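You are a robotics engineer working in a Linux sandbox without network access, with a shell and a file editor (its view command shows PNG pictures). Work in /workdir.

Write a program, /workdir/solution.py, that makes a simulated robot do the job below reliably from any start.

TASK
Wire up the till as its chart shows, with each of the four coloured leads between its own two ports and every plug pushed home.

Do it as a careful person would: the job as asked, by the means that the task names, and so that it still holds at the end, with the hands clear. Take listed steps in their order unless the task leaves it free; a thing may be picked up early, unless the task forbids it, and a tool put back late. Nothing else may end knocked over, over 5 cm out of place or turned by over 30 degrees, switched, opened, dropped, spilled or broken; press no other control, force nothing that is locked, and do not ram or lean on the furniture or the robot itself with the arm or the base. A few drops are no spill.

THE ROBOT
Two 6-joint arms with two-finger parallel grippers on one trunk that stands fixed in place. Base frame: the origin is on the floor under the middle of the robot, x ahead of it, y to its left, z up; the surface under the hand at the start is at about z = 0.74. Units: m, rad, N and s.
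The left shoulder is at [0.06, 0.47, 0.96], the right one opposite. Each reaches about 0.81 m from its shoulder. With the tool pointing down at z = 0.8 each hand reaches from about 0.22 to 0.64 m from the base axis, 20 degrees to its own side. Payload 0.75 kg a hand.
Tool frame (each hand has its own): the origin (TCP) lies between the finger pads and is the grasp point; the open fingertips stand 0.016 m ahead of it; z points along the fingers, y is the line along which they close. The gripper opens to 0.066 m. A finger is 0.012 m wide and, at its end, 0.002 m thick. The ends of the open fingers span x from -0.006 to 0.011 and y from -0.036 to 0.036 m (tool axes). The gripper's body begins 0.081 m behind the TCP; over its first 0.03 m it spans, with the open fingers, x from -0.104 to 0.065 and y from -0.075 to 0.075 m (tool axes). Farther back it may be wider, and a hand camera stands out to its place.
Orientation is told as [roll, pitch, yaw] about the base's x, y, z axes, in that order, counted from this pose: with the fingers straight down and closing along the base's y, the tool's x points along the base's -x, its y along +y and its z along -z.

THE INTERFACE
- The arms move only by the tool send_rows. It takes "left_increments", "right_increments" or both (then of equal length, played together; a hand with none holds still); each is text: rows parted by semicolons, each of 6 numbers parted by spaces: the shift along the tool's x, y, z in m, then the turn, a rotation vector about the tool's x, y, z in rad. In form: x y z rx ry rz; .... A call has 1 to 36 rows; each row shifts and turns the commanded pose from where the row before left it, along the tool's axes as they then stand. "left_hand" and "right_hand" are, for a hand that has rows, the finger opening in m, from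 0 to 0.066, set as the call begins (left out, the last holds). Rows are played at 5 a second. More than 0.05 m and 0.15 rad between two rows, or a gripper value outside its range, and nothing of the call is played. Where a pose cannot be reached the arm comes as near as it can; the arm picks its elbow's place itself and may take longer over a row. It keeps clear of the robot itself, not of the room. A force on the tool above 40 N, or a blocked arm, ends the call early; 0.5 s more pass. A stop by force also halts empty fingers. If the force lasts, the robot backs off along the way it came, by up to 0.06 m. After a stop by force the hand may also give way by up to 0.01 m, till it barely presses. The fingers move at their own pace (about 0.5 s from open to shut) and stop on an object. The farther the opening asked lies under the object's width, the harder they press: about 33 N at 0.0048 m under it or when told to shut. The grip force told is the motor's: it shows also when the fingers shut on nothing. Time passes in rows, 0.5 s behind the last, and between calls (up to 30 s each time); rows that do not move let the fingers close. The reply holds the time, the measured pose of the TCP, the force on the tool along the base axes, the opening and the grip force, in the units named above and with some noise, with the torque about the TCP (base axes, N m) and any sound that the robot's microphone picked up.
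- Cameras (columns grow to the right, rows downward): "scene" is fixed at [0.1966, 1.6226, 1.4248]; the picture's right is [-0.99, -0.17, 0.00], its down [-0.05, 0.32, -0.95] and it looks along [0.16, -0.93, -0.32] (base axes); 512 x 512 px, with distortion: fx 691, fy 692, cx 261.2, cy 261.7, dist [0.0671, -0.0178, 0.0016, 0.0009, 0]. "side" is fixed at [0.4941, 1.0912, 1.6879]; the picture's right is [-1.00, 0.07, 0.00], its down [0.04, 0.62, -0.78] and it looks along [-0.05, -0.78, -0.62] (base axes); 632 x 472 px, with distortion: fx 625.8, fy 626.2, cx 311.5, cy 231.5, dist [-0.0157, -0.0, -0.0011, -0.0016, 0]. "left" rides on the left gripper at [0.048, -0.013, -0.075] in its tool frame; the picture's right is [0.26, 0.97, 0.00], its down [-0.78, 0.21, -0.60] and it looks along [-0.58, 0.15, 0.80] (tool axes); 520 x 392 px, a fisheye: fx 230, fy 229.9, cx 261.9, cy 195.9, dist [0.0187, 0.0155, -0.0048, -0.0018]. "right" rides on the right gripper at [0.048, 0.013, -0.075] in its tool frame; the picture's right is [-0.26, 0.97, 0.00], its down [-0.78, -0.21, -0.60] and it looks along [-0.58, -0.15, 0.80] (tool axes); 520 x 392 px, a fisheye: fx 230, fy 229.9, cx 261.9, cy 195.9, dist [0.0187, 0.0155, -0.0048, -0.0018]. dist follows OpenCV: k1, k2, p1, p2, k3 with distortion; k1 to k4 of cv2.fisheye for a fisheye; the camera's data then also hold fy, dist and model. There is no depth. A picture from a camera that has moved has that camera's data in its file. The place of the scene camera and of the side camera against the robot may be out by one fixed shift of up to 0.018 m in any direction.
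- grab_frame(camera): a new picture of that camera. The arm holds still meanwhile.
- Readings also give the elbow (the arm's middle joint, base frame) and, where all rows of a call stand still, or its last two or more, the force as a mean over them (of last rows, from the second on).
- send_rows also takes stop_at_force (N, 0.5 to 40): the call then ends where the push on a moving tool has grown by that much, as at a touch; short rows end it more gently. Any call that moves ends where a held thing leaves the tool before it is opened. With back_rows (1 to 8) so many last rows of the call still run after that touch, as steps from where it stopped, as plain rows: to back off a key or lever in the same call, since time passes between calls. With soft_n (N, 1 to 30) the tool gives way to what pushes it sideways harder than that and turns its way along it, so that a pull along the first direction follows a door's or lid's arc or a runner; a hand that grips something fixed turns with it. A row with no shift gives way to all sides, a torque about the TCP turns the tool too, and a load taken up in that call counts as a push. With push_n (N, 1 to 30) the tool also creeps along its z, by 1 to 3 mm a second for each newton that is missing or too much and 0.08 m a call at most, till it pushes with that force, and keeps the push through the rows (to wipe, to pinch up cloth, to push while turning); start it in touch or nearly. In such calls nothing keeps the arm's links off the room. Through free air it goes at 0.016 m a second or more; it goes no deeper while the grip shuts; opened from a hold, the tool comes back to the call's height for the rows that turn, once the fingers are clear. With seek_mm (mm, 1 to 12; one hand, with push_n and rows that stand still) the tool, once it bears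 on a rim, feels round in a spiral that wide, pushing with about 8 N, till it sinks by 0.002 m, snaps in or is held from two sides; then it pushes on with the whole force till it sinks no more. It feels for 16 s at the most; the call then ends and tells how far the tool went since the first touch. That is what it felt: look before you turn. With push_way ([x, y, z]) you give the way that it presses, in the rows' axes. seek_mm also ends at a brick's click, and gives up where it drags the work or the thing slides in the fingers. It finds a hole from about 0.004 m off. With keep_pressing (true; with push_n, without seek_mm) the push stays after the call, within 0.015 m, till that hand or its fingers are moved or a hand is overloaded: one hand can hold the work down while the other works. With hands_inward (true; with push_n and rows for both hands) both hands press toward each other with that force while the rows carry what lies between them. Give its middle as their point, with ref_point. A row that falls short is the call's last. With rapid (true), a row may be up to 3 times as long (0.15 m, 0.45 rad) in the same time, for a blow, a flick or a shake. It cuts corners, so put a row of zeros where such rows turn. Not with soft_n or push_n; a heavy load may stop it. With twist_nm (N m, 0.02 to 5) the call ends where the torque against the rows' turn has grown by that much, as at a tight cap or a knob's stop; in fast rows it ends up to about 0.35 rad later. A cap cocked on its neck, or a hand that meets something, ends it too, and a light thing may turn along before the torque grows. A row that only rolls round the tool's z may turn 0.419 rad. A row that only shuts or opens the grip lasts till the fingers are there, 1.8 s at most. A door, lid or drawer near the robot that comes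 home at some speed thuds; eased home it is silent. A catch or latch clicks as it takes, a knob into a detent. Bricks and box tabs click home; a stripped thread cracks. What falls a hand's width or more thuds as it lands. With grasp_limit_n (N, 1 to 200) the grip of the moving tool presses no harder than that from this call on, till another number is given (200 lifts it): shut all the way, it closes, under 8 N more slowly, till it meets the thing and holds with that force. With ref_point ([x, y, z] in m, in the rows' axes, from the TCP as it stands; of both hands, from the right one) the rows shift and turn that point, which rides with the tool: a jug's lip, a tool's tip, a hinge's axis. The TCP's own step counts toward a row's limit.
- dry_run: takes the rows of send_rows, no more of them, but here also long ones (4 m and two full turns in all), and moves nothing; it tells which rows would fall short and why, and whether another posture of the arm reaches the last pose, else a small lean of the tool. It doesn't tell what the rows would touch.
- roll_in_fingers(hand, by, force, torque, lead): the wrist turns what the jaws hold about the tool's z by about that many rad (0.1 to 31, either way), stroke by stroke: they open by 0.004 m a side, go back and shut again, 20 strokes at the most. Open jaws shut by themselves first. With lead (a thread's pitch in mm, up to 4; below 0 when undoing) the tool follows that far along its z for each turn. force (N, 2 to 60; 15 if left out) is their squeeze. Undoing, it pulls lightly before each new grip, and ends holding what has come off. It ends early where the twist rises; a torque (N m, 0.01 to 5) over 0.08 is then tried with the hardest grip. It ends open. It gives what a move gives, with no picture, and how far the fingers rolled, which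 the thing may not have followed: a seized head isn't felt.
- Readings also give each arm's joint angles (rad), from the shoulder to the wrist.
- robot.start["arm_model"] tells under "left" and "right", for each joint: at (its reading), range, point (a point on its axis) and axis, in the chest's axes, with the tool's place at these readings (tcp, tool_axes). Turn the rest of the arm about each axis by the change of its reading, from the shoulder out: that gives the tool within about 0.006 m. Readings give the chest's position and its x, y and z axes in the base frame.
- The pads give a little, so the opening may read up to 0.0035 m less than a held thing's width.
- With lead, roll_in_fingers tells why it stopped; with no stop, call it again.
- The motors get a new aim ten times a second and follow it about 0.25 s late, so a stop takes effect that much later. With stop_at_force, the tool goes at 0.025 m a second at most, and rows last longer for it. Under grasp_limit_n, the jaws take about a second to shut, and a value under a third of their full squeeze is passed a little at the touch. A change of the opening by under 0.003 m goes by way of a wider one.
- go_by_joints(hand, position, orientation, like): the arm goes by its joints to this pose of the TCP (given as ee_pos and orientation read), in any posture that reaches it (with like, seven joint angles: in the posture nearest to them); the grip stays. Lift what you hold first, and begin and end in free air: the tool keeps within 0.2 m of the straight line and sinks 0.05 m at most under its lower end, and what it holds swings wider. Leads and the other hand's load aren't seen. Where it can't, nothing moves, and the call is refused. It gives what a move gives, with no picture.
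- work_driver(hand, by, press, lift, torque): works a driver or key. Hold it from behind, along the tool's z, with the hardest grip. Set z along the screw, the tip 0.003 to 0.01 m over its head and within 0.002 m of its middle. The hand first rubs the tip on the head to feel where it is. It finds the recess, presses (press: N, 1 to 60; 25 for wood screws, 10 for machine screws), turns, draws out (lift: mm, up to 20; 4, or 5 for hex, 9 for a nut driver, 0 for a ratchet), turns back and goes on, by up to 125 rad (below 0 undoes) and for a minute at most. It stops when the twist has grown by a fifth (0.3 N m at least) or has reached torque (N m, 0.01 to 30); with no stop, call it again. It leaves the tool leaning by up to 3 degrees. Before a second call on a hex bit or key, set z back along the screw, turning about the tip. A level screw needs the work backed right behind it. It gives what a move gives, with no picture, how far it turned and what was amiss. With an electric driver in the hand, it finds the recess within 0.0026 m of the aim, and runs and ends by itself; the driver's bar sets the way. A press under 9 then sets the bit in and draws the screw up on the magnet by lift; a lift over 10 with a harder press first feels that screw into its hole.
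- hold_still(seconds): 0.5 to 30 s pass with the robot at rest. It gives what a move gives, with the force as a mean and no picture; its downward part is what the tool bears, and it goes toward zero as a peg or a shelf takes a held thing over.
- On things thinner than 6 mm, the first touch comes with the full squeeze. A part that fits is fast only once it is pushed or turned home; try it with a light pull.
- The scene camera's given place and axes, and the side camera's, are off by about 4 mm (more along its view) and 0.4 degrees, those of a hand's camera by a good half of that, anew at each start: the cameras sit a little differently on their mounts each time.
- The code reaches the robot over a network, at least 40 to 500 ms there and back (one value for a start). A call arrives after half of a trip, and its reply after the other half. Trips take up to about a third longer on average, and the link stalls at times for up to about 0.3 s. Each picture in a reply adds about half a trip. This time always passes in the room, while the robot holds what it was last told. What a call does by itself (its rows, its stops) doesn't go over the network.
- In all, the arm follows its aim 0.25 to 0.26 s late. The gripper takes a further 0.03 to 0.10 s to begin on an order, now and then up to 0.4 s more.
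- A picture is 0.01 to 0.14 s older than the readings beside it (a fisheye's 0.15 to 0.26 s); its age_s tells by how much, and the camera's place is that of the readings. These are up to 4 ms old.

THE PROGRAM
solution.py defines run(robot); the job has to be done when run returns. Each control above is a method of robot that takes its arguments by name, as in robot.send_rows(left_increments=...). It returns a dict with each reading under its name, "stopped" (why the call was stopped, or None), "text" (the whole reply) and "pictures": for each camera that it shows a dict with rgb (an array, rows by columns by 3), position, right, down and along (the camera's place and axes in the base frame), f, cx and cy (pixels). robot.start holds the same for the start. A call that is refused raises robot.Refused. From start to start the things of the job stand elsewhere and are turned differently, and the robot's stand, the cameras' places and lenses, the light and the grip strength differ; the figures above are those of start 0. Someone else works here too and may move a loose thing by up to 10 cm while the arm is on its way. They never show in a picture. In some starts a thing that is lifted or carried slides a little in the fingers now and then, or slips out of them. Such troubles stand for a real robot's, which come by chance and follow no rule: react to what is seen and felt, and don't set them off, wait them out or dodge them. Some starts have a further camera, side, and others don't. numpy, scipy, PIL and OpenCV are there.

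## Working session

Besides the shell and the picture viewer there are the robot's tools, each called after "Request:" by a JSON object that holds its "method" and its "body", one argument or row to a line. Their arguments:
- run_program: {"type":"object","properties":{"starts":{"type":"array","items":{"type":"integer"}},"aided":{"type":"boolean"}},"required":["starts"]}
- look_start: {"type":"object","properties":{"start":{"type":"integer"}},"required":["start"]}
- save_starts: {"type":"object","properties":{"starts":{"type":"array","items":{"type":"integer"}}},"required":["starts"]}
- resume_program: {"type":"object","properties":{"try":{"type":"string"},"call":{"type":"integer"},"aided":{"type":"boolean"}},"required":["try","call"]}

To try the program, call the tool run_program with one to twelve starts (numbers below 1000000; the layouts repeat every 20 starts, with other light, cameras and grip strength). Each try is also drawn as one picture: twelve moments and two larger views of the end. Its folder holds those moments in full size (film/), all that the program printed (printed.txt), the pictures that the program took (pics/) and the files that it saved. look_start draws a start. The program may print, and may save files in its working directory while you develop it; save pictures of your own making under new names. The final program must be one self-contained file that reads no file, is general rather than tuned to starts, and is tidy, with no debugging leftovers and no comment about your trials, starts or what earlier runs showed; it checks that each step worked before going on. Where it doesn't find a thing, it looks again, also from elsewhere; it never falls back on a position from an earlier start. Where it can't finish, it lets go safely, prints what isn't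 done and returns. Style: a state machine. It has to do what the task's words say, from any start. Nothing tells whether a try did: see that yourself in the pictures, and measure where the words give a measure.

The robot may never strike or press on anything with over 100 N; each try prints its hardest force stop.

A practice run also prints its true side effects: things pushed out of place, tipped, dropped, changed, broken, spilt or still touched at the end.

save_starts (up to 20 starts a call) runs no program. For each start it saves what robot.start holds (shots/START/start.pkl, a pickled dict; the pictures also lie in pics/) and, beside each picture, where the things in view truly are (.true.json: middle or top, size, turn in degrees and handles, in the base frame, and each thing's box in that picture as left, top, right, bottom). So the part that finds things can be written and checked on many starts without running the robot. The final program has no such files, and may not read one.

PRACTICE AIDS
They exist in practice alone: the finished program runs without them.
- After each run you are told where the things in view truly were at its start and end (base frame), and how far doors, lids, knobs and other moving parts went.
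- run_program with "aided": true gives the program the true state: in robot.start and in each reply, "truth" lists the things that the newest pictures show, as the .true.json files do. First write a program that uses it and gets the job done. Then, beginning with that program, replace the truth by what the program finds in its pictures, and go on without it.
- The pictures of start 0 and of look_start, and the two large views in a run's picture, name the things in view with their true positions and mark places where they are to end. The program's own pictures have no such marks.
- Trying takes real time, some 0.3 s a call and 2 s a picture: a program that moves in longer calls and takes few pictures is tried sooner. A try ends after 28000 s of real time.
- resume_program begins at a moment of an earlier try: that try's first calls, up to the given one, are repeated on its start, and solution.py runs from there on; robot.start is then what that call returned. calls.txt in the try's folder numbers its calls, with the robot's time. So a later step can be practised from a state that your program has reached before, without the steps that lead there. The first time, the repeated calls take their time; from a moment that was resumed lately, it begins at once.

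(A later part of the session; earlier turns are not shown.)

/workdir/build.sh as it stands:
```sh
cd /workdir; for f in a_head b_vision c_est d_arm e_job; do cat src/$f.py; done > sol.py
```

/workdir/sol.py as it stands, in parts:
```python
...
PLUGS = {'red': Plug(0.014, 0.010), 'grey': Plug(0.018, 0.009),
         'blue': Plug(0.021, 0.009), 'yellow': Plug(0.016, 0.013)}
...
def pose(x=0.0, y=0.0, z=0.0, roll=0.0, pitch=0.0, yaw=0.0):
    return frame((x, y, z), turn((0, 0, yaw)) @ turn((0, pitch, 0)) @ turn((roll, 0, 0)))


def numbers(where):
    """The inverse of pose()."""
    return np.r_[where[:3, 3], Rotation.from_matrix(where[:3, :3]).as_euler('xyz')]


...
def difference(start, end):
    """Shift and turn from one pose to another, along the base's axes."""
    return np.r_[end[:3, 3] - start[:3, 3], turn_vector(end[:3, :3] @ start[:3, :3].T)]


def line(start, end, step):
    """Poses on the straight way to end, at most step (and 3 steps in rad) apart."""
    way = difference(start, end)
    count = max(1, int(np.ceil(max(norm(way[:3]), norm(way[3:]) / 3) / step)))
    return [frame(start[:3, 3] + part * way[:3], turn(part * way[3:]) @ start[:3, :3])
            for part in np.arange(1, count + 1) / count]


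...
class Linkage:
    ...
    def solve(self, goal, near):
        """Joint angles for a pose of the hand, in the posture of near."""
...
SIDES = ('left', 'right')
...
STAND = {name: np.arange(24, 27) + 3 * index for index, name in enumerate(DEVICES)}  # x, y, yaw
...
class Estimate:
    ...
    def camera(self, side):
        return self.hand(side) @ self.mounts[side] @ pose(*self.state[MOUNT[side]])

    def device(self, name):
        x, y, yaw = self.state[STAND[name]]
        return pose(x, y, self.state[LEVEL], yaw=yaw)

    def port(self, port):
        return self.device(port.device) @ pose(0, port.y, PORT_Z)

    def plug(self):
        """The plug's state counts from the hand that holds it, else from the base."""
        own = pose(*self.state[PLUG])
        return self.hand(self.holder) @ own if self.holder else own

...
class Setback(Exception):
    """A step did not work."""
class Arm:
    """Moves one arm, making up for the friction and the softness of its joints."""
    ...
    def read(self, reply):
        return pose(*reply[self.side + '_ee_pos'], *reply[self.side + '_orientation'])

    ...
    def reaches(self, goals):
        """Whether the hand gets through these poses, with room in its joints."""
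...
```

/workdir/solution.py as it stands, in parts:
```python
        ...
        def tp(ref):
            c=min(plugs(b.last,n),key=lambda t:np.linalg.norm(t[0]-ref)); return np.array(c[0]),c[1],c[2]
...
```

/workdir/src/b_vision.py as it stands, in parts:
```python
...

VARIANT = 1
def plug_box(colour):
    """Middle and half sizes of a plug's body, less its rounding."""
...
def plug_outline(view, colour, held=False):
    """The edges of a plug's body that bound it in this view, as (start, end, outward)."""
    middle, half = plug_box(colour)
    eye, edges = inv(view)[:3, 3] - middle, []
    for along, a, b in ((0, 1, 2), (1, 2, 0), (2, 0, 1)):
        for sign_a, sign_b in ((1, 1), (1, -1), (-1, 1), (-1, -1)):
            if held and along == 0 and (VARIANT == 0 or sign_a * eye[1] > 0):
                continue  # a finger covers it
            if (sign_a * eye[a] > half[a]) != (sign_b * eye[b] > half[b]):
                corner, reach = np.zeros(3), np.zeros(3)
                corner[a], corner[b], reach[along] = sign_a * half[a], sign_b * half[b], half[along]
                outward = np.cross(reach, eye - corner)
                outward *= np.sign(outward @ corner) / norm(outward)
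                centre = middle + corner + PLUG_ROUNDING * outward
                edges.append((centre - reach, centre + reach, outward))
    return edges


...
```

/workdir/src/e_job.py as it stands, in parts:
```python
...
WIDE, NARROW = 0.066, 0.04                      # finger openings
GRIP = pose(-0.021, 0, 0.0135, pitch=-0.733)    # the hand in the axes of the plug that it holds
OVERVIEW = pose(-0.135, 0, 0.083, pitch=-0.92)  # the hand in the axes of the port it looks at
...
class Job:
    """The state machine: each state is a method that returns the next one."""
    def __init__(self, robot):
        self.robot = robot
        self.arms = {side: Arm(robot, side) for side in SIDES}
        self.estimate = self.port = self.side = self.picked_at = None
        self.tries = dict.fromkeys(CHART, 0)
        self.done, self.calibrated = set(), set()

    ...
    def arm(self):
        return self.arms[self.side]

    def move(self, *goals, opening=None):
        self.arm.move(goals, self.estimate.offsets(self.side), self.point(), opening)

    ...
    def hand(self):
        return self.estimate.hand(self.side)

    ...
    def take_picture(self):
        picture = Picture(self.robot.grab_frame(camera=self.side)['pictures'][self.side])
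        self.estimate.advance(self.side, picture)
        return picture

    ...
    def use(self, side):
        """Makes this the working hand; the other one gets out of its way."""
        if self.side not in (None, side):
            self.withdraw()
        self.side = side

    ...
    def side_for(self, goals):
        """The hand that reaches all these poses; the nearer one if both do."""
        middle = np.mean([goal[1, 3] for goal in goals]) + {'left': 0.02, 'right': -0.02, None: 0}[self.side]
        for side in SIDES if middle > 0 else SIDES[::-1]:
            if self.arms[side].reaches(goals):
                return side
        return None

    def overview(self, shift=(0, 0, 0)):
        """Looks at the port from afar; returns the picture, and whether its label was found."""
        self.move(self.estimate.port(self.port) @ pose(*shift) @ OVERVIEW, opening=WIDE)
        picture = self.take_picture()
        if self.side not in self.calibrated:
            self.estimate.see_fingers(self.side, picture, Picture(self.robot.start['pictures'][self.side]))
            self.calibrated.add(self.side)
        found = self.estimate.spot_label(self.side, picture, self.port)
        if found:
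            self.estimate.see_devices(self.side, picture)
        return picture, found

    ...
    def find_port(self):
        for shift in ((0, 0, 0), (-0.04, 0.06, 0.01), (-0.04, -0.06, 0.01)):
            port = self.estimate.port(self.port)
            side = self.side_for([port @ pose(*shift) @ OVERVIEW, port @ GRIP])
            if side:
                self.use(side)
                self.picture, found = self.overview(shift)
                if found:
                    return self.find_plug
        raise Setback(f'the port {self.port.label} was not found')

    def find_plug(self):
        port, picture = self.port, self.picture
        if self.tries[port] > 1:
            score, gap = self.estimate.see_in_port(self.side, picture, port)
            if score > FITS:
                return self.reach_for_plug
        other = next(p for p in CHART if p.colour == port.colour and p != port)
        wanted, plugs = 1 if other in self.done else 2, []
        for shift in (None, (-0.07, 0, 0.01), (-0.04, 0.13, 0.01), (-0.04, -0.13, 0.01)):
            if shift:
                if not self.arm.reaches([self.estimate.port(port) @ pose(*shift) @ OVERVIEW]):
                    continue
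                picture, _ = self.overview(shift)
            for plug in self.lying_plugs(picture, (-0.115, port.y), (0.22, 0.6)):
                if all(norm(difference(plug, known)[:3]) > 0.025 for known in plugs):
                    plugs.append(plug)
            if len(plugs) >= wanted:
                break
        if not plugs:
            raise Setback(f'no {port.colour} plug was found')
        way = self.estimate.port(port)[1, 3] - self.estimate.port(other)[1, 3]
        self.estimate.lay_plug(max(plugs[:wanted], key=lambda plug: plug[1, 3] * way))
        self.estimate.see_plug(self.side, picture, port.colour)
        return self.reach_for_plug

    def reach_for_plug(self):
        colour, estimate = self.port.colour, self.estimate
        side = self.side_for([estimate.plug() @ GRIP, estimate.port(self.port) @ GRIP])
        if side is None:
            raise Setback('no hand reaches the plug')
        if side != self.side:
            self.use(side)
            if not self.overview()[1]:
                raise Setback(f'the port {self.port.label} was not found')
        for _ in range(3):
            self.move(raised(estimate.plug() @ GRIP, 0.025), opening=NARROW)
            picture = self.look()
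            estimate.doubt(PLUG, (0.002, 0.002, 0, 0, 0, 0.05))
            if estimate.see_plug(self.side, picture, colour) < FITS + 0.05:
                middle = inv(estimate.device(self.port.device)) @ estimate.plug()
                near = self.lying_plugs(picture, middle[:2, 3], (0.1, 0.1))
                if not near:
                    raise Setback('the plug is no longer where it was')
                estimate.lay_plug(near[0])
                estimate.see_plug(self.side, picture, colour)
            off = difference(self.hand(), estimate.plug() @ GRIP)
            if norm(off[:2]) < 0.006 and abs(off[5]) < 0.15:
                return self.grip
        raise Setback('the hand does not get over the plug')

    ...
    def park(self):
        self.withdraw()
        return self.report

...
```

```bash
cd /workdir; cat dv.py; cat t3.py; cat mont.py; ls runs runs/009_start3 | head -40; python3 -c "
import pickle
s=pickle.load(open('shots/0/start.pkl','rb'))
print(s.keys())
"; cat shots/0/pics/*left*.true.json | head -80
```

```text
import pickle,json,glob,time
from mont import mont
exec(''.join(open('/workdir/src/'+f).read() for f in('a_head.py','b_vision.py','c_est.py')))
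np.set_printoptions(precision=1,suppress=True,linewidth=200)
class FakeArm:
    def __init__(s,st,side): s.side=side; s.linkage=Linkage(st,side); s.update(st)
    def read(s,r): return pose(*r[s.side+'_ee_pos'],*r[s.side+'_orientation'])
    def update(s,r): s.joints=s.linkage.solve(s.read(r),np.array(r[s.side+'_joint angles'])[REAL_JOINTS]); s.opening=r[s.side+'_opening']
def crop(pic,view,colour,half=45,k=2,seen=None):
    c=pic.pixels(view,[-.015,0,0]).round().astype(int); x0,y0=np.clip(c-half,0,np.array(pic.rgb.shape[1::-1])-2*half)
    im=cv2.resize((255*(pic.rgb[y0:y0+2*half,x0:x0+2*half,::-1]/255)**.75).astype(np.uint8),None,fx=k,fy=k,interpolation=cv2.INTER_CUBIC)
    f=lambda u: tuple((((u-[x0,y0]+.5)*k-.5)*16).round().astype(int).tolist())
    for a,b,o in plug_outline(view,colour):
        for t in np.linspace(0,1,5): cv2.circle(im,f(pic.pixels(view,a+t*(b-a))),10,(0,255,0),-1,cv2.LINE_AA,4)
    return im
def truth_plug(rep,colour,near):
    t=min([t for t in rep['truth'] if t['name']==colour+' plug'],key=lambda t:norm(np.array(t['centre'])-near))
    return pose(*t['centre'],0,np.radians(t['tilt']-90),np.radians(t['yaw']+90))@pose(.02-PLUGS[colour].tip/2)
from sol import *
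import pickle
np.set_printoptions(precision=2,suppress=True,linewidth=200)
class R: start=pickle.load(open('shots/0/start.pkl','rb'))
A={h:Arm(R,h) for h in SIDES}; print(A['left'].park_joints,A['right'].park_joints)
PY=[-.43,-.21,.065,-.155,.247,.123,.427,.303]
for bx,by in((.384,-.152),(.384,.065),(.484,-.152),(.484,.065),(.434,-.035),(.484,.015),(.484,-.07)):
    o=''
    for port,py in zip(CHART,PY):
        P=pose(bx+.048,by-.015+DEVICES[port.device].y+port.y,.791); G=pose(bx+.048-.06,by+py,.756)
        side='left' if P[1,3]>0 else 'right'; a=A[side]; q=a.park_joints; last=a.park; Q=[]
        for g in(P@OVERVIEW,raised(G@GRIP,.025),G@GRIP,P@GRIP,P@GRIP@pose(-.01,0,.05)):
            for last in line(last,g,.03): q=a.linkage.solve(last,q); Q.append(q)
        Q=np.array(Q); ok=[int(A[h].reaches([P@OVERVIEW,G@GRIP,P@GRIP])) for h in SIDES]
        o+=' | %s %d%d q2>%.1f q3>%.1f q5 %.2f'%(side[0],*ok,Q[:,1].min(),Q[:,2].min(),np.abs(Q[:,4]).min())
    print(bx,by,o)
import cv2, numpy as np, sys
def mont(imgs, cols, out, scale=1.0, labels=None):
    ims=[]
    for i,im in enumerate(imgs):
        if isinstance(im,str): im=cv2.imread(im)
        if scale!=1: im=cv2.resize(im,None,fx=scale,fy=scale,interpolation=cv2.INTER_CUBIC if scale>1 else cv2.INTER_AREA)
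        im=im.copy()
        if labels: cv2.putText(im,str(labels[i]),(5,18),0,0.55,(0,255,0),2)
        ims.append(im)
    h=max(i.shape[0] for i in ims); w=max(i.shape[1] for i in ims)
    rows=(len(ims)+cols-1)//cols
    M=np.zeros((rows*h,cols*w,3),np.uint8)
    for k,im in enumerate(ims):
        M[k//cols*h:k//cols*h+im.shape[0],k%cols*w:k%cols*w+im.shape[1]]=im
    cv2.imwrite(out,M)
runs:
002_start0
003_start0
003_start1
004_start1
005_start1
006_start1
007_start1
008_start1
009_start2
009_start3
009_start4
009_start5

runs/009_start3:
calls.txt
film
film.png
log.pkl
pics
printed.txt
solution.py
dict_keys(['stopped', 'text', 'time_s', 'left_ee_pos', 'left_orientation', 'left_wrist_force', 'left_moment', 'left_opening', 'left_grip_force', 'left_joint angles', 'left_elbow', 'right_ee_pos', 'right_orientation', 'right_wrist_force', 'right_moment', 'right_opening', 'right_grip_force', 'right_joint angles', 'right_elbow', 'chest position', 'chest axes', 'pictures', 'arm_model'])
{"time_s": 0.0, "things": [{"name": "red lead", "centre": [0.368, 0.33, 0.752], "corners": [[0.338, 0.379, 0.751], [0.338, 0.287, 0.751], [0.434, 0.268, 0.756], [0.434, 0.392, 0.756]], "top_z": 0.756, "box": [324, 97, 404, 167]}, {"name": "red plug", "centre": [0.457, 0.392, 0.756], "size": [0.014, 0.014, 0.05], "yaw": -90.0, "tilt": 90, "foot_top_z": [0.749, 0.763], "box": [369, 166, 383, 184]}, {"name": "red plug", "centre": [0.457, 0.268, 0.756], "size": [0.014, 0.014, 0.05], "yaw": -90.0, "tilt": 90, "foot_top_z": [0.749, 0.763], "box": [314, 148, 329, 173]}, {"name": "grey lead", "centre": [0.368, 0.15, 0.752], "corners": [[0.34, 0.197, 0.751], [0.34, 0.103, 0.751], [0.434, 0.088, 0.756], [0.434, 0.212, 0.756]], "top_z": 0.756, "box": [223, 65, 315, 142]}, {"name": "grey plug", "centre":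 [0.456, 0.212, 0.756], "size": [0.018, 0.014, 0.049], "yaw": -90.0, "tilt": 90, "foot_top_z": [0.749, 0.763], "box": [285, 142, 302, 166]}, {"name": "grey plug", "centre": [0.456, 0.088, 0.756], "size": [0.018, 0.014, 0.049], "yaw": -90.0, "tilt": 90, "foot_top_z": [0.749, 0.763], "box": [214, 124, 229, 152]}, {"name": "blue lead", "centre": [0.358, -0.08, 0.752], "corners": [[0.341, 0.021, 0.751], [0.342, -0.181, 0.751], [0.434, -0.19, 0.756], [0.434, 0.03, 0.756]], "top_z": 0.756, "box": [60, 19, 206, 135]}, {"name": "blue plug", "centre": [0.456, 0.03, 0.756], "size": [0.021, 0.014, 0.049], "yaw": -90.0, "tilt": 90, "foot_top_z": [0.749, 0.763], "box": [181, 118, 196, 132]}, {"name": "blue plug", "centre": [0.456, -0.19, 0.756], "size": [0.021, 0.014, 0.049], "yaw": -90.0, "tilt": 90, "foot_top_z": [0.749, 0.763], "box": [68, 101, 88, 131]}, {"name": "yellow lead", "centre": [0.358, -0.355, 0.752], "corners": [[0.343, -0.255, 0.751], [0.337, -0.453, 0.751], [0.434, -0.465, 0.756], [0.434, -0.245, 0.756]], "top_z": 0.756, "box": [-2, 17, 82, 123]}, {"name": "yellow plug", "centre": [0.458, -0.245, 0.756], "size": [0.016, 0.014, 0.053], "yaw": -90.0, "tilt": 90, "foot_top_z": [0.749, 0.763], "box": [48, 98, 67, 131]}, {"name": "yellow plug", "centre": [0.458, -0.465, 0.756], "size": [0.016, 0.014, 0.053], "yaw": -90.0, "tilt": 90, "foot_top_z": [0.749, 0.763], "box": [-1, 110, 3, 121]}, {"name": "till kit board", "centre": [0.484, -0.035, 0.759], "size": [0.92, 0.34, 0.039], "yaw": -90.0, "tilt": 0, "foot_top_z": [0.74, 0.779], "box": [-8, -8, 425, 224]}, {"name": "receipt printer", "centre": [0.587, 0.19, 0.819], "size": [0.145, 0.11, 0.14], "yaw": -90.0, "tilt": 0, "foot_top_z": [0.749, 0.889], "box": [216, 177, 314, 273]}, {"name": "till computer", "centre": [0.587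, -0.05, 0.798], "size": [0.27, 0.11, 0.098], "yaw": -90.0, "tilt": 0, "foot_top_z": [0.749, 0.847], "box": [75, 166, 214, 245]}, {"name": "customer display", "centre": [0.587, -0.27, 0.842], "size": [0.125, 0.11, 0.186], "yaw": -90.0, "tilt": 0, "foot_top_z": [0.749, 0.935], "box": [48, 140, 73, 153]}]}
```

```bash
cd /workdir; sed -n 1,60p e8.py; cat t2.py
```

```text
import sys; sys.path.insert(0,'/workdir')
from lib1 import *
JOBS=[('yellow',-.43,7),('yellow',-.21,5),('blue',.065,4),('blue',-.155,6),('grey',.247,2),('grey',.123,3),('red',.427,0),('red',.303,1)]
TIP={'red':.010,'grey':.009,'blue':.009,'yellow':.013}
def run(robot):
    b=B(robot); 
    try: job(robot,b)
    finally: b.save()
def job(robot,b):
    T={t['name']:t for t in robot.start['truth']}
    bx,by,_=T['till kit board']['centre']; kit=np.array([bx+0.048,by,0.749]); A={}
    seen={}
    def watch(tag):
        cnt={}
        for t in b.last['truth']:
            if 'lead' in t['name']: continue
            k=(t['name'],cnt.setdefault(t['name'],0)); cnt[t['name']]+=1; c=np.array(t['centre'])
            if k in seen and np.linalg.norm(c-seen[k])>0.008 and k[0]!=cur: print('MOVED',tag,k,seen[k],c,t.get('yaw'))
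            seen[k]=c
    cur=None; watch('')
    for h in('left','right'):
        K=Kin(robot.start,h); flip(b,h,K); A[h]=Arm(b,h,K); watch('flip')
    par=int(round(by*1000))%2; R=tilt(42)
    for col,y,li in JOBS[par::2]:
        n=col+' plug'; h='left' if by+(y+PORTY[li])/2>0 else 'right'; a=A[h]; sg=1 if h=='left' else -1; cur=None
        def tp(ref):
            c=min(plugs(b.last,n),key=lambda t:np.linalg.norm(t[0]-ref)); return np.array(c[0]),c[1],c[2]
        def pic(tag):
            rep=b.pic(h,(tag,col,li,kit)); watch(tag); return rep
        near=int(np.argmin(np.abs(np.array(PORTY)-y)))
        a.to(kit+[-0.12,y,0.13],tilt(55),0.03,**{h+'_hand':0.066}); watch('way')
        a.reach(kit+[-0.10,y,0.07],R,1); a.look(near,kit,'far'); watch('far')
        c,yaw,_=tp(kit+[-0.075,y,0.007]); Rg=tilt(42,yaw+90); d=np.array([np.cos(np.radians(yaw+90)),np.sin(np.radians(yaw+90)),0])
        g=c+d*(0.005-TIP[col]/2-0.006); g[2]=0.749+0.0205
        a.reach(g+[0,0,0.022],Rg,2,**{h+'_hand':0.04}); pic('pre')
        a.reach(g,Rg,2); pic('down'); cur=n
        a.send([np.zeros(6)]*4,**{h+'_hand':0.0}); pic('shut'); print(n,'opening',b.last[h+'_opening'],tp(c))
        a.reach(g+[0,0,0.037],Rg,1); pic('lift'); c=tp(c)[0]
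        port=kit+[0,PORTY[li],0.042]; half=(0.04+TIP[col])/2
        for gap in(0.015,0.006,0.002,0.002):
            p,_=a.read2true(); goal=port-[half+gap,0,0]; a.reach(p+goal-c,R,1); c,yw,tl=tp(goal); print('  gap',gap,(c-goal)*1000,yw,tl,b.last[h+'_opening'])
            if gap>0.002: pic('front')
        pic('near'); done=False
        for att in range(3):
            for i in range(9):
                p,Q=b.cmd[h]; rep=a.to(p+[0.003,0,0],Q); c=tp(c)[0]; F=rep[h+'_wrist_force']; print('  push',(c-port+[half-TIP[col],0,0])*1000,F)
                done|='snap' in rep['text']
                if F[0]<-(22 if done else 16) or rep['stopped']: break
            pic('in' if done else 'miss')
            if done: break
            for k in range(2):
                p,_=a.read2true(); goal=port-[half+0.002,0,0]; a.reach(p+goal-c,R,1); c=tp(goal)[0]
        a.reach(*a.read2true(),1); p,Q=b.pose(h); a.to(*b.pose(h)); a.send([np.zeros(6)]*3,**{h+'_hand':0.04}); pic('open')
        a.reach(a.read2true()[0]-0.04*Q[:,2],R,1,**{h+'_hand':0.066}); pic('back'); print(n,'end',(tp(c)[0]-port+[half-TIP[col],0,0])*1000,done)
        a.to(kit+[-0.12,PORTY[li],0.13],tilt(55),0.03)
        a.to(np.array([0.35,sg*0.42,1.0]),tilt(75),0.04); watch('park')
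from dv import *
import sys,dv,os
dv.VARIANT=int(os.environ.get('V',1))
PORTS=[6,7,4,5,2,1,3,0]
ims=[];lab=[];ER=[]
for s in map(int,sys.argv[1:]):
    L=pickle.load(open(f'runs/009_start{s}/log.pkl','rb')); st=pickle.load(open(f'shots/{s}/start.pkl','rb'))
    F=np.array([f for f in (find_till(Picture(d)) for d in st['pictures'].values()) if f[0]>.62]); arms={h:FakeArm(st,h) for h in SIDES}
    E=Estimate(st,arms,np.median(F,0)[1:]); T={}; cal=set()
    for k,kw,rep,cmd in L:
        for t in rep.get('truth',[]): T[t['name'].upper()]=t
        if k!='pic':
            for a in arms.values(): a.update(rep)
            continue
        h=kw['cam']; tag=kw['tag'][0]; pic=Picture(rep['pictures'][h]); t0=time.time(); E.advance(h,pic); o=''
        if h not in cal: cal.add(h); E.see_fingers(h,pic,Picture(st['pictures'][h])); print('mount',E.state[MOUNT[h]]*1000)
        if tag in('far','pre') and not E.holder:
            before=E.hand(h)
            for port in sorted(CHART,key=lambda p:abs(E.port(p)[1,3]-before[1,3]))[:2]: o+=' spot %d'%E.spot_label(h,pic,port)
        before=E.hand(h); n=E.see_devices(h,pic); o+=' n %s jump %s'%(list(n.values()),difference(before,E.hand(h))[:3]*1000)
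        if tag!='far':
            col=kw['tag'][1]; port=CHART[PORTS[kw['tag'][2]]]
            if tag=='pre':
                hp=E.hand(h)[:3,3]; board=pose(z=E.state[LEVEL]); f=find_lying(pic,inv(E.camera(h))@board,col,hp[:2],(.08,.08)); o+=' f%s'%[round(float(x[0]),2) for x in f]
                E.lay_plug(board@max(f,key=lambda x:x[0])[1])
            if tag=='shut': E.take_plug(h)
            if tag in('open','back'): E.holder=None; continue
            if E.holder: E.doubt(PLUG,(.0002,0,.0002,0,.01,0))
            sc=E.see_plug(h,pic,col); tp=truth_plug(rep,col,E.plug()[:3,3]); tip=pose(PLUGS[col].tip)
            t=T[port.device]; dev=pose(*t['centre'][:2],.749,yaw=np.radians(t['yaw']+90))@pose(-.055,port.y,PORT_Z)
            d=numbers(inv(E.port(port))@E.plug()@tip)-numbers(inv(dev)@tp@tip); o+=' %s sc %.2f err %s %s'%(col,sc,d[:3]*1000,np.degrees(d[3:]))
            if tag in('front','near'): ER.append(np.r_[d[:3]*1000,np.degrees(d[3:])])
            if tag in('shut','near'): ims.append(crop(pic,inv(E.camera(h))@E.plug(),col)); lab.append(f'{s}{tag}')
        if tag in('down','shut','near') and dv.VARIANT: print(s,h[0],tag,o)
print('mean',np.mean(ER,0),'sd',np.std(ER,0))
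if dv.VARIANT: mont(ims,8,'v/a.png',1,lab)
```

```bash
cd /workdir; df -h . | tail -1; du -sh runs; ls runs/009_start3/pics | head -5; head -12 runs/009_start3/calls.txt | cut -c1-200; cat > t4.py <<'E'
from sol import *
import pickle
np.set_printoptions(precision=2,suppress=True,linewidth=200)
class R: start=pickle.load(open('shots/0/start.pkl','rb'))
A={h:Arm(R,h) for h in SIDES}; a=A['left']; print(a.linkage.limits.T, a.park_joints)
for y in (.44,.38,.3,.2,.1,0,-.1):
  for x in (.25,.275,.3,.325,.35):
    g=pose(x,y,.874,pitch=-.92); q=a.park_joints
    for l in line(a.park,g,.03): q=a.linkage.solve(l,q)
    print(x,y,q,a.reaches([g]))
E
python3 t4.py
```

```text
/dev/vda        252G  1.9G   80G   3% /
299M	runs
000_left.json
000_left.png
000_right.json
000_right.png
000_scene.json
1 3.9 s go_by_joints
2 7.3 s go_by_joints
3 9.4 s send_rows
4 11.0 s send_rows
5 11.2 s grab_frame
6 13.1 s send_rows
7 14.0 s send_rows
8 14.3 s grab_frame
9 15.5 s send_rows
10 16.5 s send_rows
11 16.7 s grab_frame
12 18.6 s send_rows
[[-3.05 -1.82  0.03 -3.05 -1.83 -3.05]
 [ 3.05  1.22  3.11  3.05  2.2   3.05]] [ 0.62 -0.64  2.79  1.23 -0.64 -0.97]
0.25 0.44 [ 0.77 -0.68  3.15  1.43 -0.59 -0.87] False
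0.275 0.44 [ 0.49 -0.5   3.1   0.91 -0.49 -0.54] False
0.3 0.44 [ 0.35 -0.36  3.03  0.62 -0.49 -0.34] False
0.325 0.44 [ 0.28 -0.26  2.95  0.47 -0.5  -0.25] True
0.35 0.44 [ 0.23 -0.18  2.87  0.38 -0.49 -0.2 ] True
0.25 0.38 [ 1.24 -0.32  3.    1.62 -0.85 -0.59] True
0.275 0.38 [ 1.01 -0.28  2.97  1.4  -0.75 -0.57] True
0.3 0.38 [ 0.84 -0.22  2.92  1.21 -0.68 -0.53] True
0.325 0.38 [ 0.7  -0.16  2.86  1.06 -0.63 -0.49] True
0.35 0.38 [ 0.6  -0.1   2.79  0.95 -0.59 -0.46] True
0.25 0.3 [ 1.39 -0.07  2.75  1.75 -0.92 -0.59] True
0.275 0.3 [ 1.25 -0.05  2.73  1.64 -0.86 -0.6 ] True
0.3 0.3 [ 1.13 -0.03  2.69  1.53 -0.8  -0.61] True
0.325 0.3 [ 1.01  0.    2.65  1.44 -0.75 -0.62] True
0.35 0.3 [ 0.91  0.04  2.6   1.36 -0.7  -0.64] True
0.25 0.2 [ 1.46  0.17  2.4   1.88 -0.98 -0.71] True
0.275 0.2 [ 1.37  0.17  2.38  1.82 -0.93 -0.74] True
0.3 0.2 [ 1.28  0.19  2.36  1.76 -0.89 -0.76] True
0.325 0.2 [ 1.2   0.21  2.33  1.71 -0.84 -0.79] True
0.35 0.2 [ 1.12  0.23  2.29  1.67 -0.8  -0.82] True
0.25 0.1 [ 1.49  0.39  2.01  2.   -1.06 -0.89] True
0.275 0.1 [ 1.42  0.39  2.    1.96 -1.02 -0.91] True
0.3 0.1 [ 1.35  0.4   1.98  1.93 -0.98 -0.94] True
0.325 0.1 [ 1.29  0.42  1.95  1.9  -0.94 -0.98] True
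0.35 0.1 [ 1.23  0.44  1.92  1.88 -0.91 -1.01] True
0.25 0 [ 1.5   0.63  1.55  2.1  -1.17 -1.09] True
0.275 0 [ 1.45  0.64  1.54  2.08 -1.13 -1.12] True
0.3 0 [ 1.4   0.65  1.52  2.07 -1.1  -1.16] True
0.325 0 [ 1.35  0.66  1.49  2.06 -1.07 -1.19] True
0.35 0 [ 1.3   0.68  1.46  2.05 -1.04 -1.23] True
0.25 -0.1 [ 1.52  0.98  0.87  2.19 -1.36 -1.38] True
0.275 -0.1 [ 1.47  0.99  0.85  2.19 -1.33 -1.41] True
0.3 -0.1 [ 1.43  1.01  0.82  2.19 -1.31 -1.45] True
0.325 -0.1 [ 1.39  1.03  0.77  2.19 -1.29 -1.5 ] True
0.35 -0.1 [ 1.34  1.06  0.71  2.2  -1.27 -1.55] True
```

```bash
cd /workdir; python3 - <<'E'
import re
p='src/e_job.py'; s=open(p).read()
s=s.replace('''        self.move(self.estimate.port(self.port) @ pose(*shift) @ OVERVIEW, opening=WIDE)
        picture = self.take_picture()
''','''        wanted = self.estimate.port(self.port) @ pose(*shift) @ OVERVIEW
        for part in np.linspace(0, 1, 11):  # the arm cannot fold up close to its own shoulder
            goal = pose(y=part * (0.5 * self.arm.park[1, 3] - wanted[1, 3])) @ wanted
            if self.arm.reaches([goal]):
                break
        self.move(goal, opening=WIDE)
        picture = self.take_picture()
''')
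s=s.replace('''            port = self.estimate.port(self.port)
            side = self.side_for([port @ pose(*shift) @ OVERVIEW, port @ GRIP])
            if side:
                self.use(side)
                self.picture, found = self.overview(shift)
                if found:
                    return self.find_plug
''','''            self.use(self.side_for([self.estimate.port(self.port) @ GRIP]))
            self.picture, found = self.overview(shift)
            if found:
                return self.find_plug
''')
s=s.replace('''                if not self.arm.reaches([self.estimate.port(port) @ pose(*shift) @ OVERVIEW]):
                    continue
''','')
s=s.replace('''                return side
        return None
''','''                return side
        raise Setback('no hand reaches there')
''')
s=s.replace('''        if side is None:
            raise Setback('no hand reaches the plug')
''','')
s=s.replace("self.estimate = self.port = self.side = self.picked_at = None","self.estimate = self.port = self.side = self.picture = self.picked_at = None")
open(p,'w').write(s)
p='src/b_vision.py'; s=open(p).read()
s=s.replace('VARIANT = 1\n','').replace("(VARIANT == 0 or sign_a * eye[1] > 0)","sign_a * eye[1] > 0")
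open(p,'w').write(s)
E
cat > dev.py <<'E'
"""dev wrapper: records calls, traces the job against the truth"""
import sys, pickle, time, io, traceback, contextlib
import numpy as np, cv2
from numpy.linalg import inv, norm
np.set_printoptions(precision=1,suppress=True,linewidth=220,sign=' ')
def pack(rep):
    r=dict(rep); r['pictures']={k:dict(v,rgb=cv2.imencode('.png',np.asarray(v['rgb']))[1]) for k,v in rep.get('pictures',{}).items()}; return r
def unpack(rep):
    r=dict(rep); r['pictures']={k:dict(v,rgb=cv2.imdecode(v['rgb'],1)) for k,v in rep.get('pictures',{}).items()}; return r
class Rec:
    def __init__(s,robot):
        s.r=robot; s.start=robot.start; s.Refused=robot.Refused; s.log=[('start',{},pack(robot.start))]; s.truth={}; s.t=0; s.n=0; s.last=None; s.note(robot.start); s.npic=0
    def note(s,rep):
        s.t=rep.get('time_s',s.t); s.last=rep
        if rep.get('truth'):
            for t in rep['truth']:
                s.truth[t['name']]=[]
            for t in rep['truth']: s.truth[t['name']].append(t)
    def __getattr__(s,name):
        def call(**kw):
            s.n+=1
            try: rep=getattr(s.r,name)(**kw)
            except s.Refused as e:
                s.log.append((name,kw,str(e))); raise
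            s.log.append((name,kw,pack(rep))); s.note(rep); return rep
        return call
class Replay:
    class Refused(Exception): pass
    class End(BaseException): pass
    def __init__(s,path): s.L=pickle.load(open(path,'rb')); s.start=unpack(s.L[0][2]); s.i=0
    def __getattr__(s,name):
        def call(**kw):
            s.i+=1
            if s.i>=len(s.L) or s.L[s.i][0]!=name: raise Replay.End(s.i)
            if isinstance(s.L[s.i][2],str): raise s.Refused(s.L[s.i][2])
            return unpack(s.L[s.i][2])
        return call
def traced(S,robot,out,prefix='',hook=None):
    R=Rec(robot); snaps=[]; P=lambda *a: print('%3d %5.1f'%(R.n,R.t),*a,file=out,flush=True)
    def true_port(port):
        t=R.truth.get(port.device.lower())
        if t: t=t[0]; return S.pose(*t['centre'][:2],.749,yaw=np.radians(t['yaw']+90))@S.pose(-.055,port.y,S.PORT_Z)
    def true_plug(job):
        col=job.port.colour; T=R.truth.get(col+' plug'); tp=true_port(job.port)
        if not T or tp is None: return
        near=(tp@inv(job.estimate.port(job.port))@job.estimate.plug())[:3,3]
        t=min(T,key=lambda t:norm(np.array(t['centre'])-near))
        return inv(tp)@S.pose(*t['centre'],0,np.radians(t['tilt']-90),np.radians(t['yaw']+90))@S.pose(.02+S.PLUGS[col].tip/2)
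    def where(job):
        if job.port is None: return ''
        e=S.numbers(inv(job.estimate.port(job.port))@job.estimate.plug()@S.pose(S.PLUGS[job.port.colour].tip)); o='tip %s %s'%(e[:3]*1000,np.degrees(e[3:]))
        t=true_plug(job) if R.last.get('truth') else None
        if t is not None: t=S.numbers(t); o+=' TRUE %s %s'%(t[:3]*1000,np.degrees(t[4:]))
        return o
    job=S.Job(R)
    def wrap(cls,name,after=None,before=None):
        f=getattr(cls,name)
        def g(self,*a,**k):
            if before: before(self,*a)
            r=f(self,*a,**k)
            if after: after(self,r,*a)
            return r
        g.__name__=name; setattr(cls,name,g)
    src=open(S.__file__).read(); import re
    for name in re.findall(r'def (\w+)\(self\)',src[src.index('# -- states'):]):
        wrap(S.Job,name,before=lambda j,name=name:P('==',name,*((j.side,j.port.colour,j.port.label) if j.port and name in('find_port','recover') else ())))
    def snap(tag,E,r,side,pic,colour):
        snaps.append(dict(n=R.n,tag=tag,score=r,side=side,colour=colour,view=inv(E.camera(side))@E.plug(),holder=E.holder,state=E.state.copy(),port=inv(E.camera(side))@E.port(job.port)))
        P('  ',tag,np.round(r,4).tolist(),where(job),('own %s'%((lambda v:np.r_[v[:3]*1000,np.degrees(v[3:])])(S.numbers(S.GRIP@inv(E.hand(side))@E.plug()))) if norm((inv(E.hand(side))@E.plug())[:3,3])<.06 else ''))
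    depth=[0]
    def enter(*a): depth[0]+=1
    def leave(tag):
        def f(E,r,side,pic,c,*a):
            depth[0]-=1
            if not depth[0]: snap(tag,E,r,side,pic,getattr(c,'colour',c))
        return f
    for n in('see_plug','follow_held','see_in_port'): wrap(S.Estimate,n,leave(n),enter)
    h0=[0]
    wrap(S.Estimate,'see_devices',lambda E,r,side,pic:P('   letters',list(r.values()),'jump',(inv(E.port(job.port))@E.hand(side))[:3,3]*1000-h0[0]),lambda E,side,pic:h0.__setitem__(0,(inv(E.port(job.port))@E.hand(side))[:3,3]*1000))
    wrap(S.Estimate,'spot_label',lambda E,r,side,pic,port:P('   spot',r,E.state[S.STAND[port.device]]*1000))
    wrap(S.Job,'press',lambda j,r,*st:P('   press',np.array(st[-1])*[1000,1000,1000,1],where(j),'F',j.arm.force,j.arm.heard))
    wrap(S.Job,'move',lambda j,r,*g:P('   move off',(lambda v:np.r_[v[:3]*1000,np.degrees(v[3:])])(S.difference(g[-1],j.hand())),where(j) if j.estimate.holder else '','F',j.arm.force,'op',j.arm.opening,j.arm.heard))
    if hook: hook(job,R,P,wrap)
    class Tee:
        def write(s,t):
            out.write(t)
            if not t.startswith('   ') and t.strip() and not s.dbg: real.write(t+'\n')
            if t.startswith('   '): s.dbg=True
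            if t.endswith('\n'): s.dbg=False
        dbg=False
        def flush(s): pass
    real=sys.stdout
    try:
        with contextlib.redirect_stdout(Tee()): job.run()
    except Replay.End as e: print('replay ended',e)
    except Exception: traceback.print_exc(file=out); traceback.print_exc(file=real)
    finally:
        if not isinstance(robot,Replay): pickle.dump(R.log,open(prefix+'log.pkl','wb'))
        pickle.dump(snaps,open(prefix+'snaps.pkl','wb'))
    return job
E
cat > wrap.py <<'E'
import sys, importlib.util, shutil
sys.path.insert(0,'/workdir')
import dev
def run(robot):
    shutil.copy('/workdir/sol.py','sol_used.py')
    spec=importlib.util.spec_from_file_location('sol_used','sol_used.py'); S=importlib.util.module_from_spec(spec); spec.loader.exec_module(S); S.DEBUG=1
    dev.traced(S,robot,open('trace.txt','w'))
E
sh build.sh; cp wrap.py solution.py; python3 -c "import sol"
```

```text
(no output)
```

Request:
{"method": "run_program", "body": {
  "starts": [6],
  "aided": true
}}

```text
start 6: the program ran to its end; ended at 440 s after 313 calls; force stops 0; side effects: none; picture: runs/010_start6/film.png
truly, at the start (base frame, m): red lead middle [0.268, 0.28, 0.752]; red plug middle [0.357, 0.342, 0.756], turned -90.0 degrees; red plug middle [0.357, 0.218, 0.756], turned -90.0 degrees; grey lead middle [0.268, 0.1, 0.752]; grey plug middle [0.356, 0.162, 0.756], turned -90.0 degrees; grey plug middle [0.356, 0.038, 0.756], turned -90.0 degrees; blue lead middle [0.258, -0.13, 0.752]; blue plug middle [0.356, -0.02, 0.756], turned -90.0 degrees; blue plug middle [0.356, -0.24, 0.756], turned -90.0 degrees; yellow lead middle [0.258, -0.405, 0.752]; yellow plug middle [0.358, -0.295, 0.756], turned -90.0 degrees;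 yellow plug middle [0.358, -0.515, 0.756], turned -90.0 degrees; receipt printer middle [0.487, 0.14, 0.819], turned -90.0 degrees; till computer middle [0.487, -0.1, 0.798], turned -90.0 degrees; till kit board middle [0.384, -0.085, 0.759], turned -90.0 degrees; backup battery middle [0.487, 0.29, 0.819], turned -90.0 degrees
truly, at the end (base frame, m): red lead middle [0.331, 0.23, 0.776]; red plug middle [0.419, 0.288, 0.791], turned -89.0 degrees; red plug middle [0.42, 0.174, 0.791], turned -88.0 degrees; grey lead middle [0.333, 0.043, 0.776]; grey plug middle [0.42, 0.103, 0.791], turned -90.0 degrees; grey plug middle [0.421, -0.016, 0.791], turned -90.0 degrees; blue lead middle [0.326, -0.211, 0.766]; blue plug middle [0.422, -0.101, 0.791], turned -90.0 degrees; blue plug middle [0.421, -0.322, 0.791], turned -91.0 degrees; yellow lead middle [0.334, -0.32, 0.773]; yellow plug middle [0.424, -0.186, 0.791], turned -89.0 degrees; yellow plug middle [0.425, -0.453, 0.791], turned -91.0 degrees; barcode scanner middle [0.495, -0.454, 0.831], turned -91.0 degrees; backup battery middle [0.489, 0.289, 0.819], turned -89.0 degrees; customer display middle [0.493, -0.321, 0.842], turned -89.0 degrees; receipt printer middle [0.491, 0.139, 0.819], turned -90.0 degrees
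reach_for_plug: a pose is out of reach
recover: a pose is out of reach
let_go: the plug is not home
carry: the plug has slid too far in the fingers
recover: a pose is out of reach
carry: the plug has slid too far in the fingers
recover: a pose is out of reach
8 of 8 plugs are home.
```

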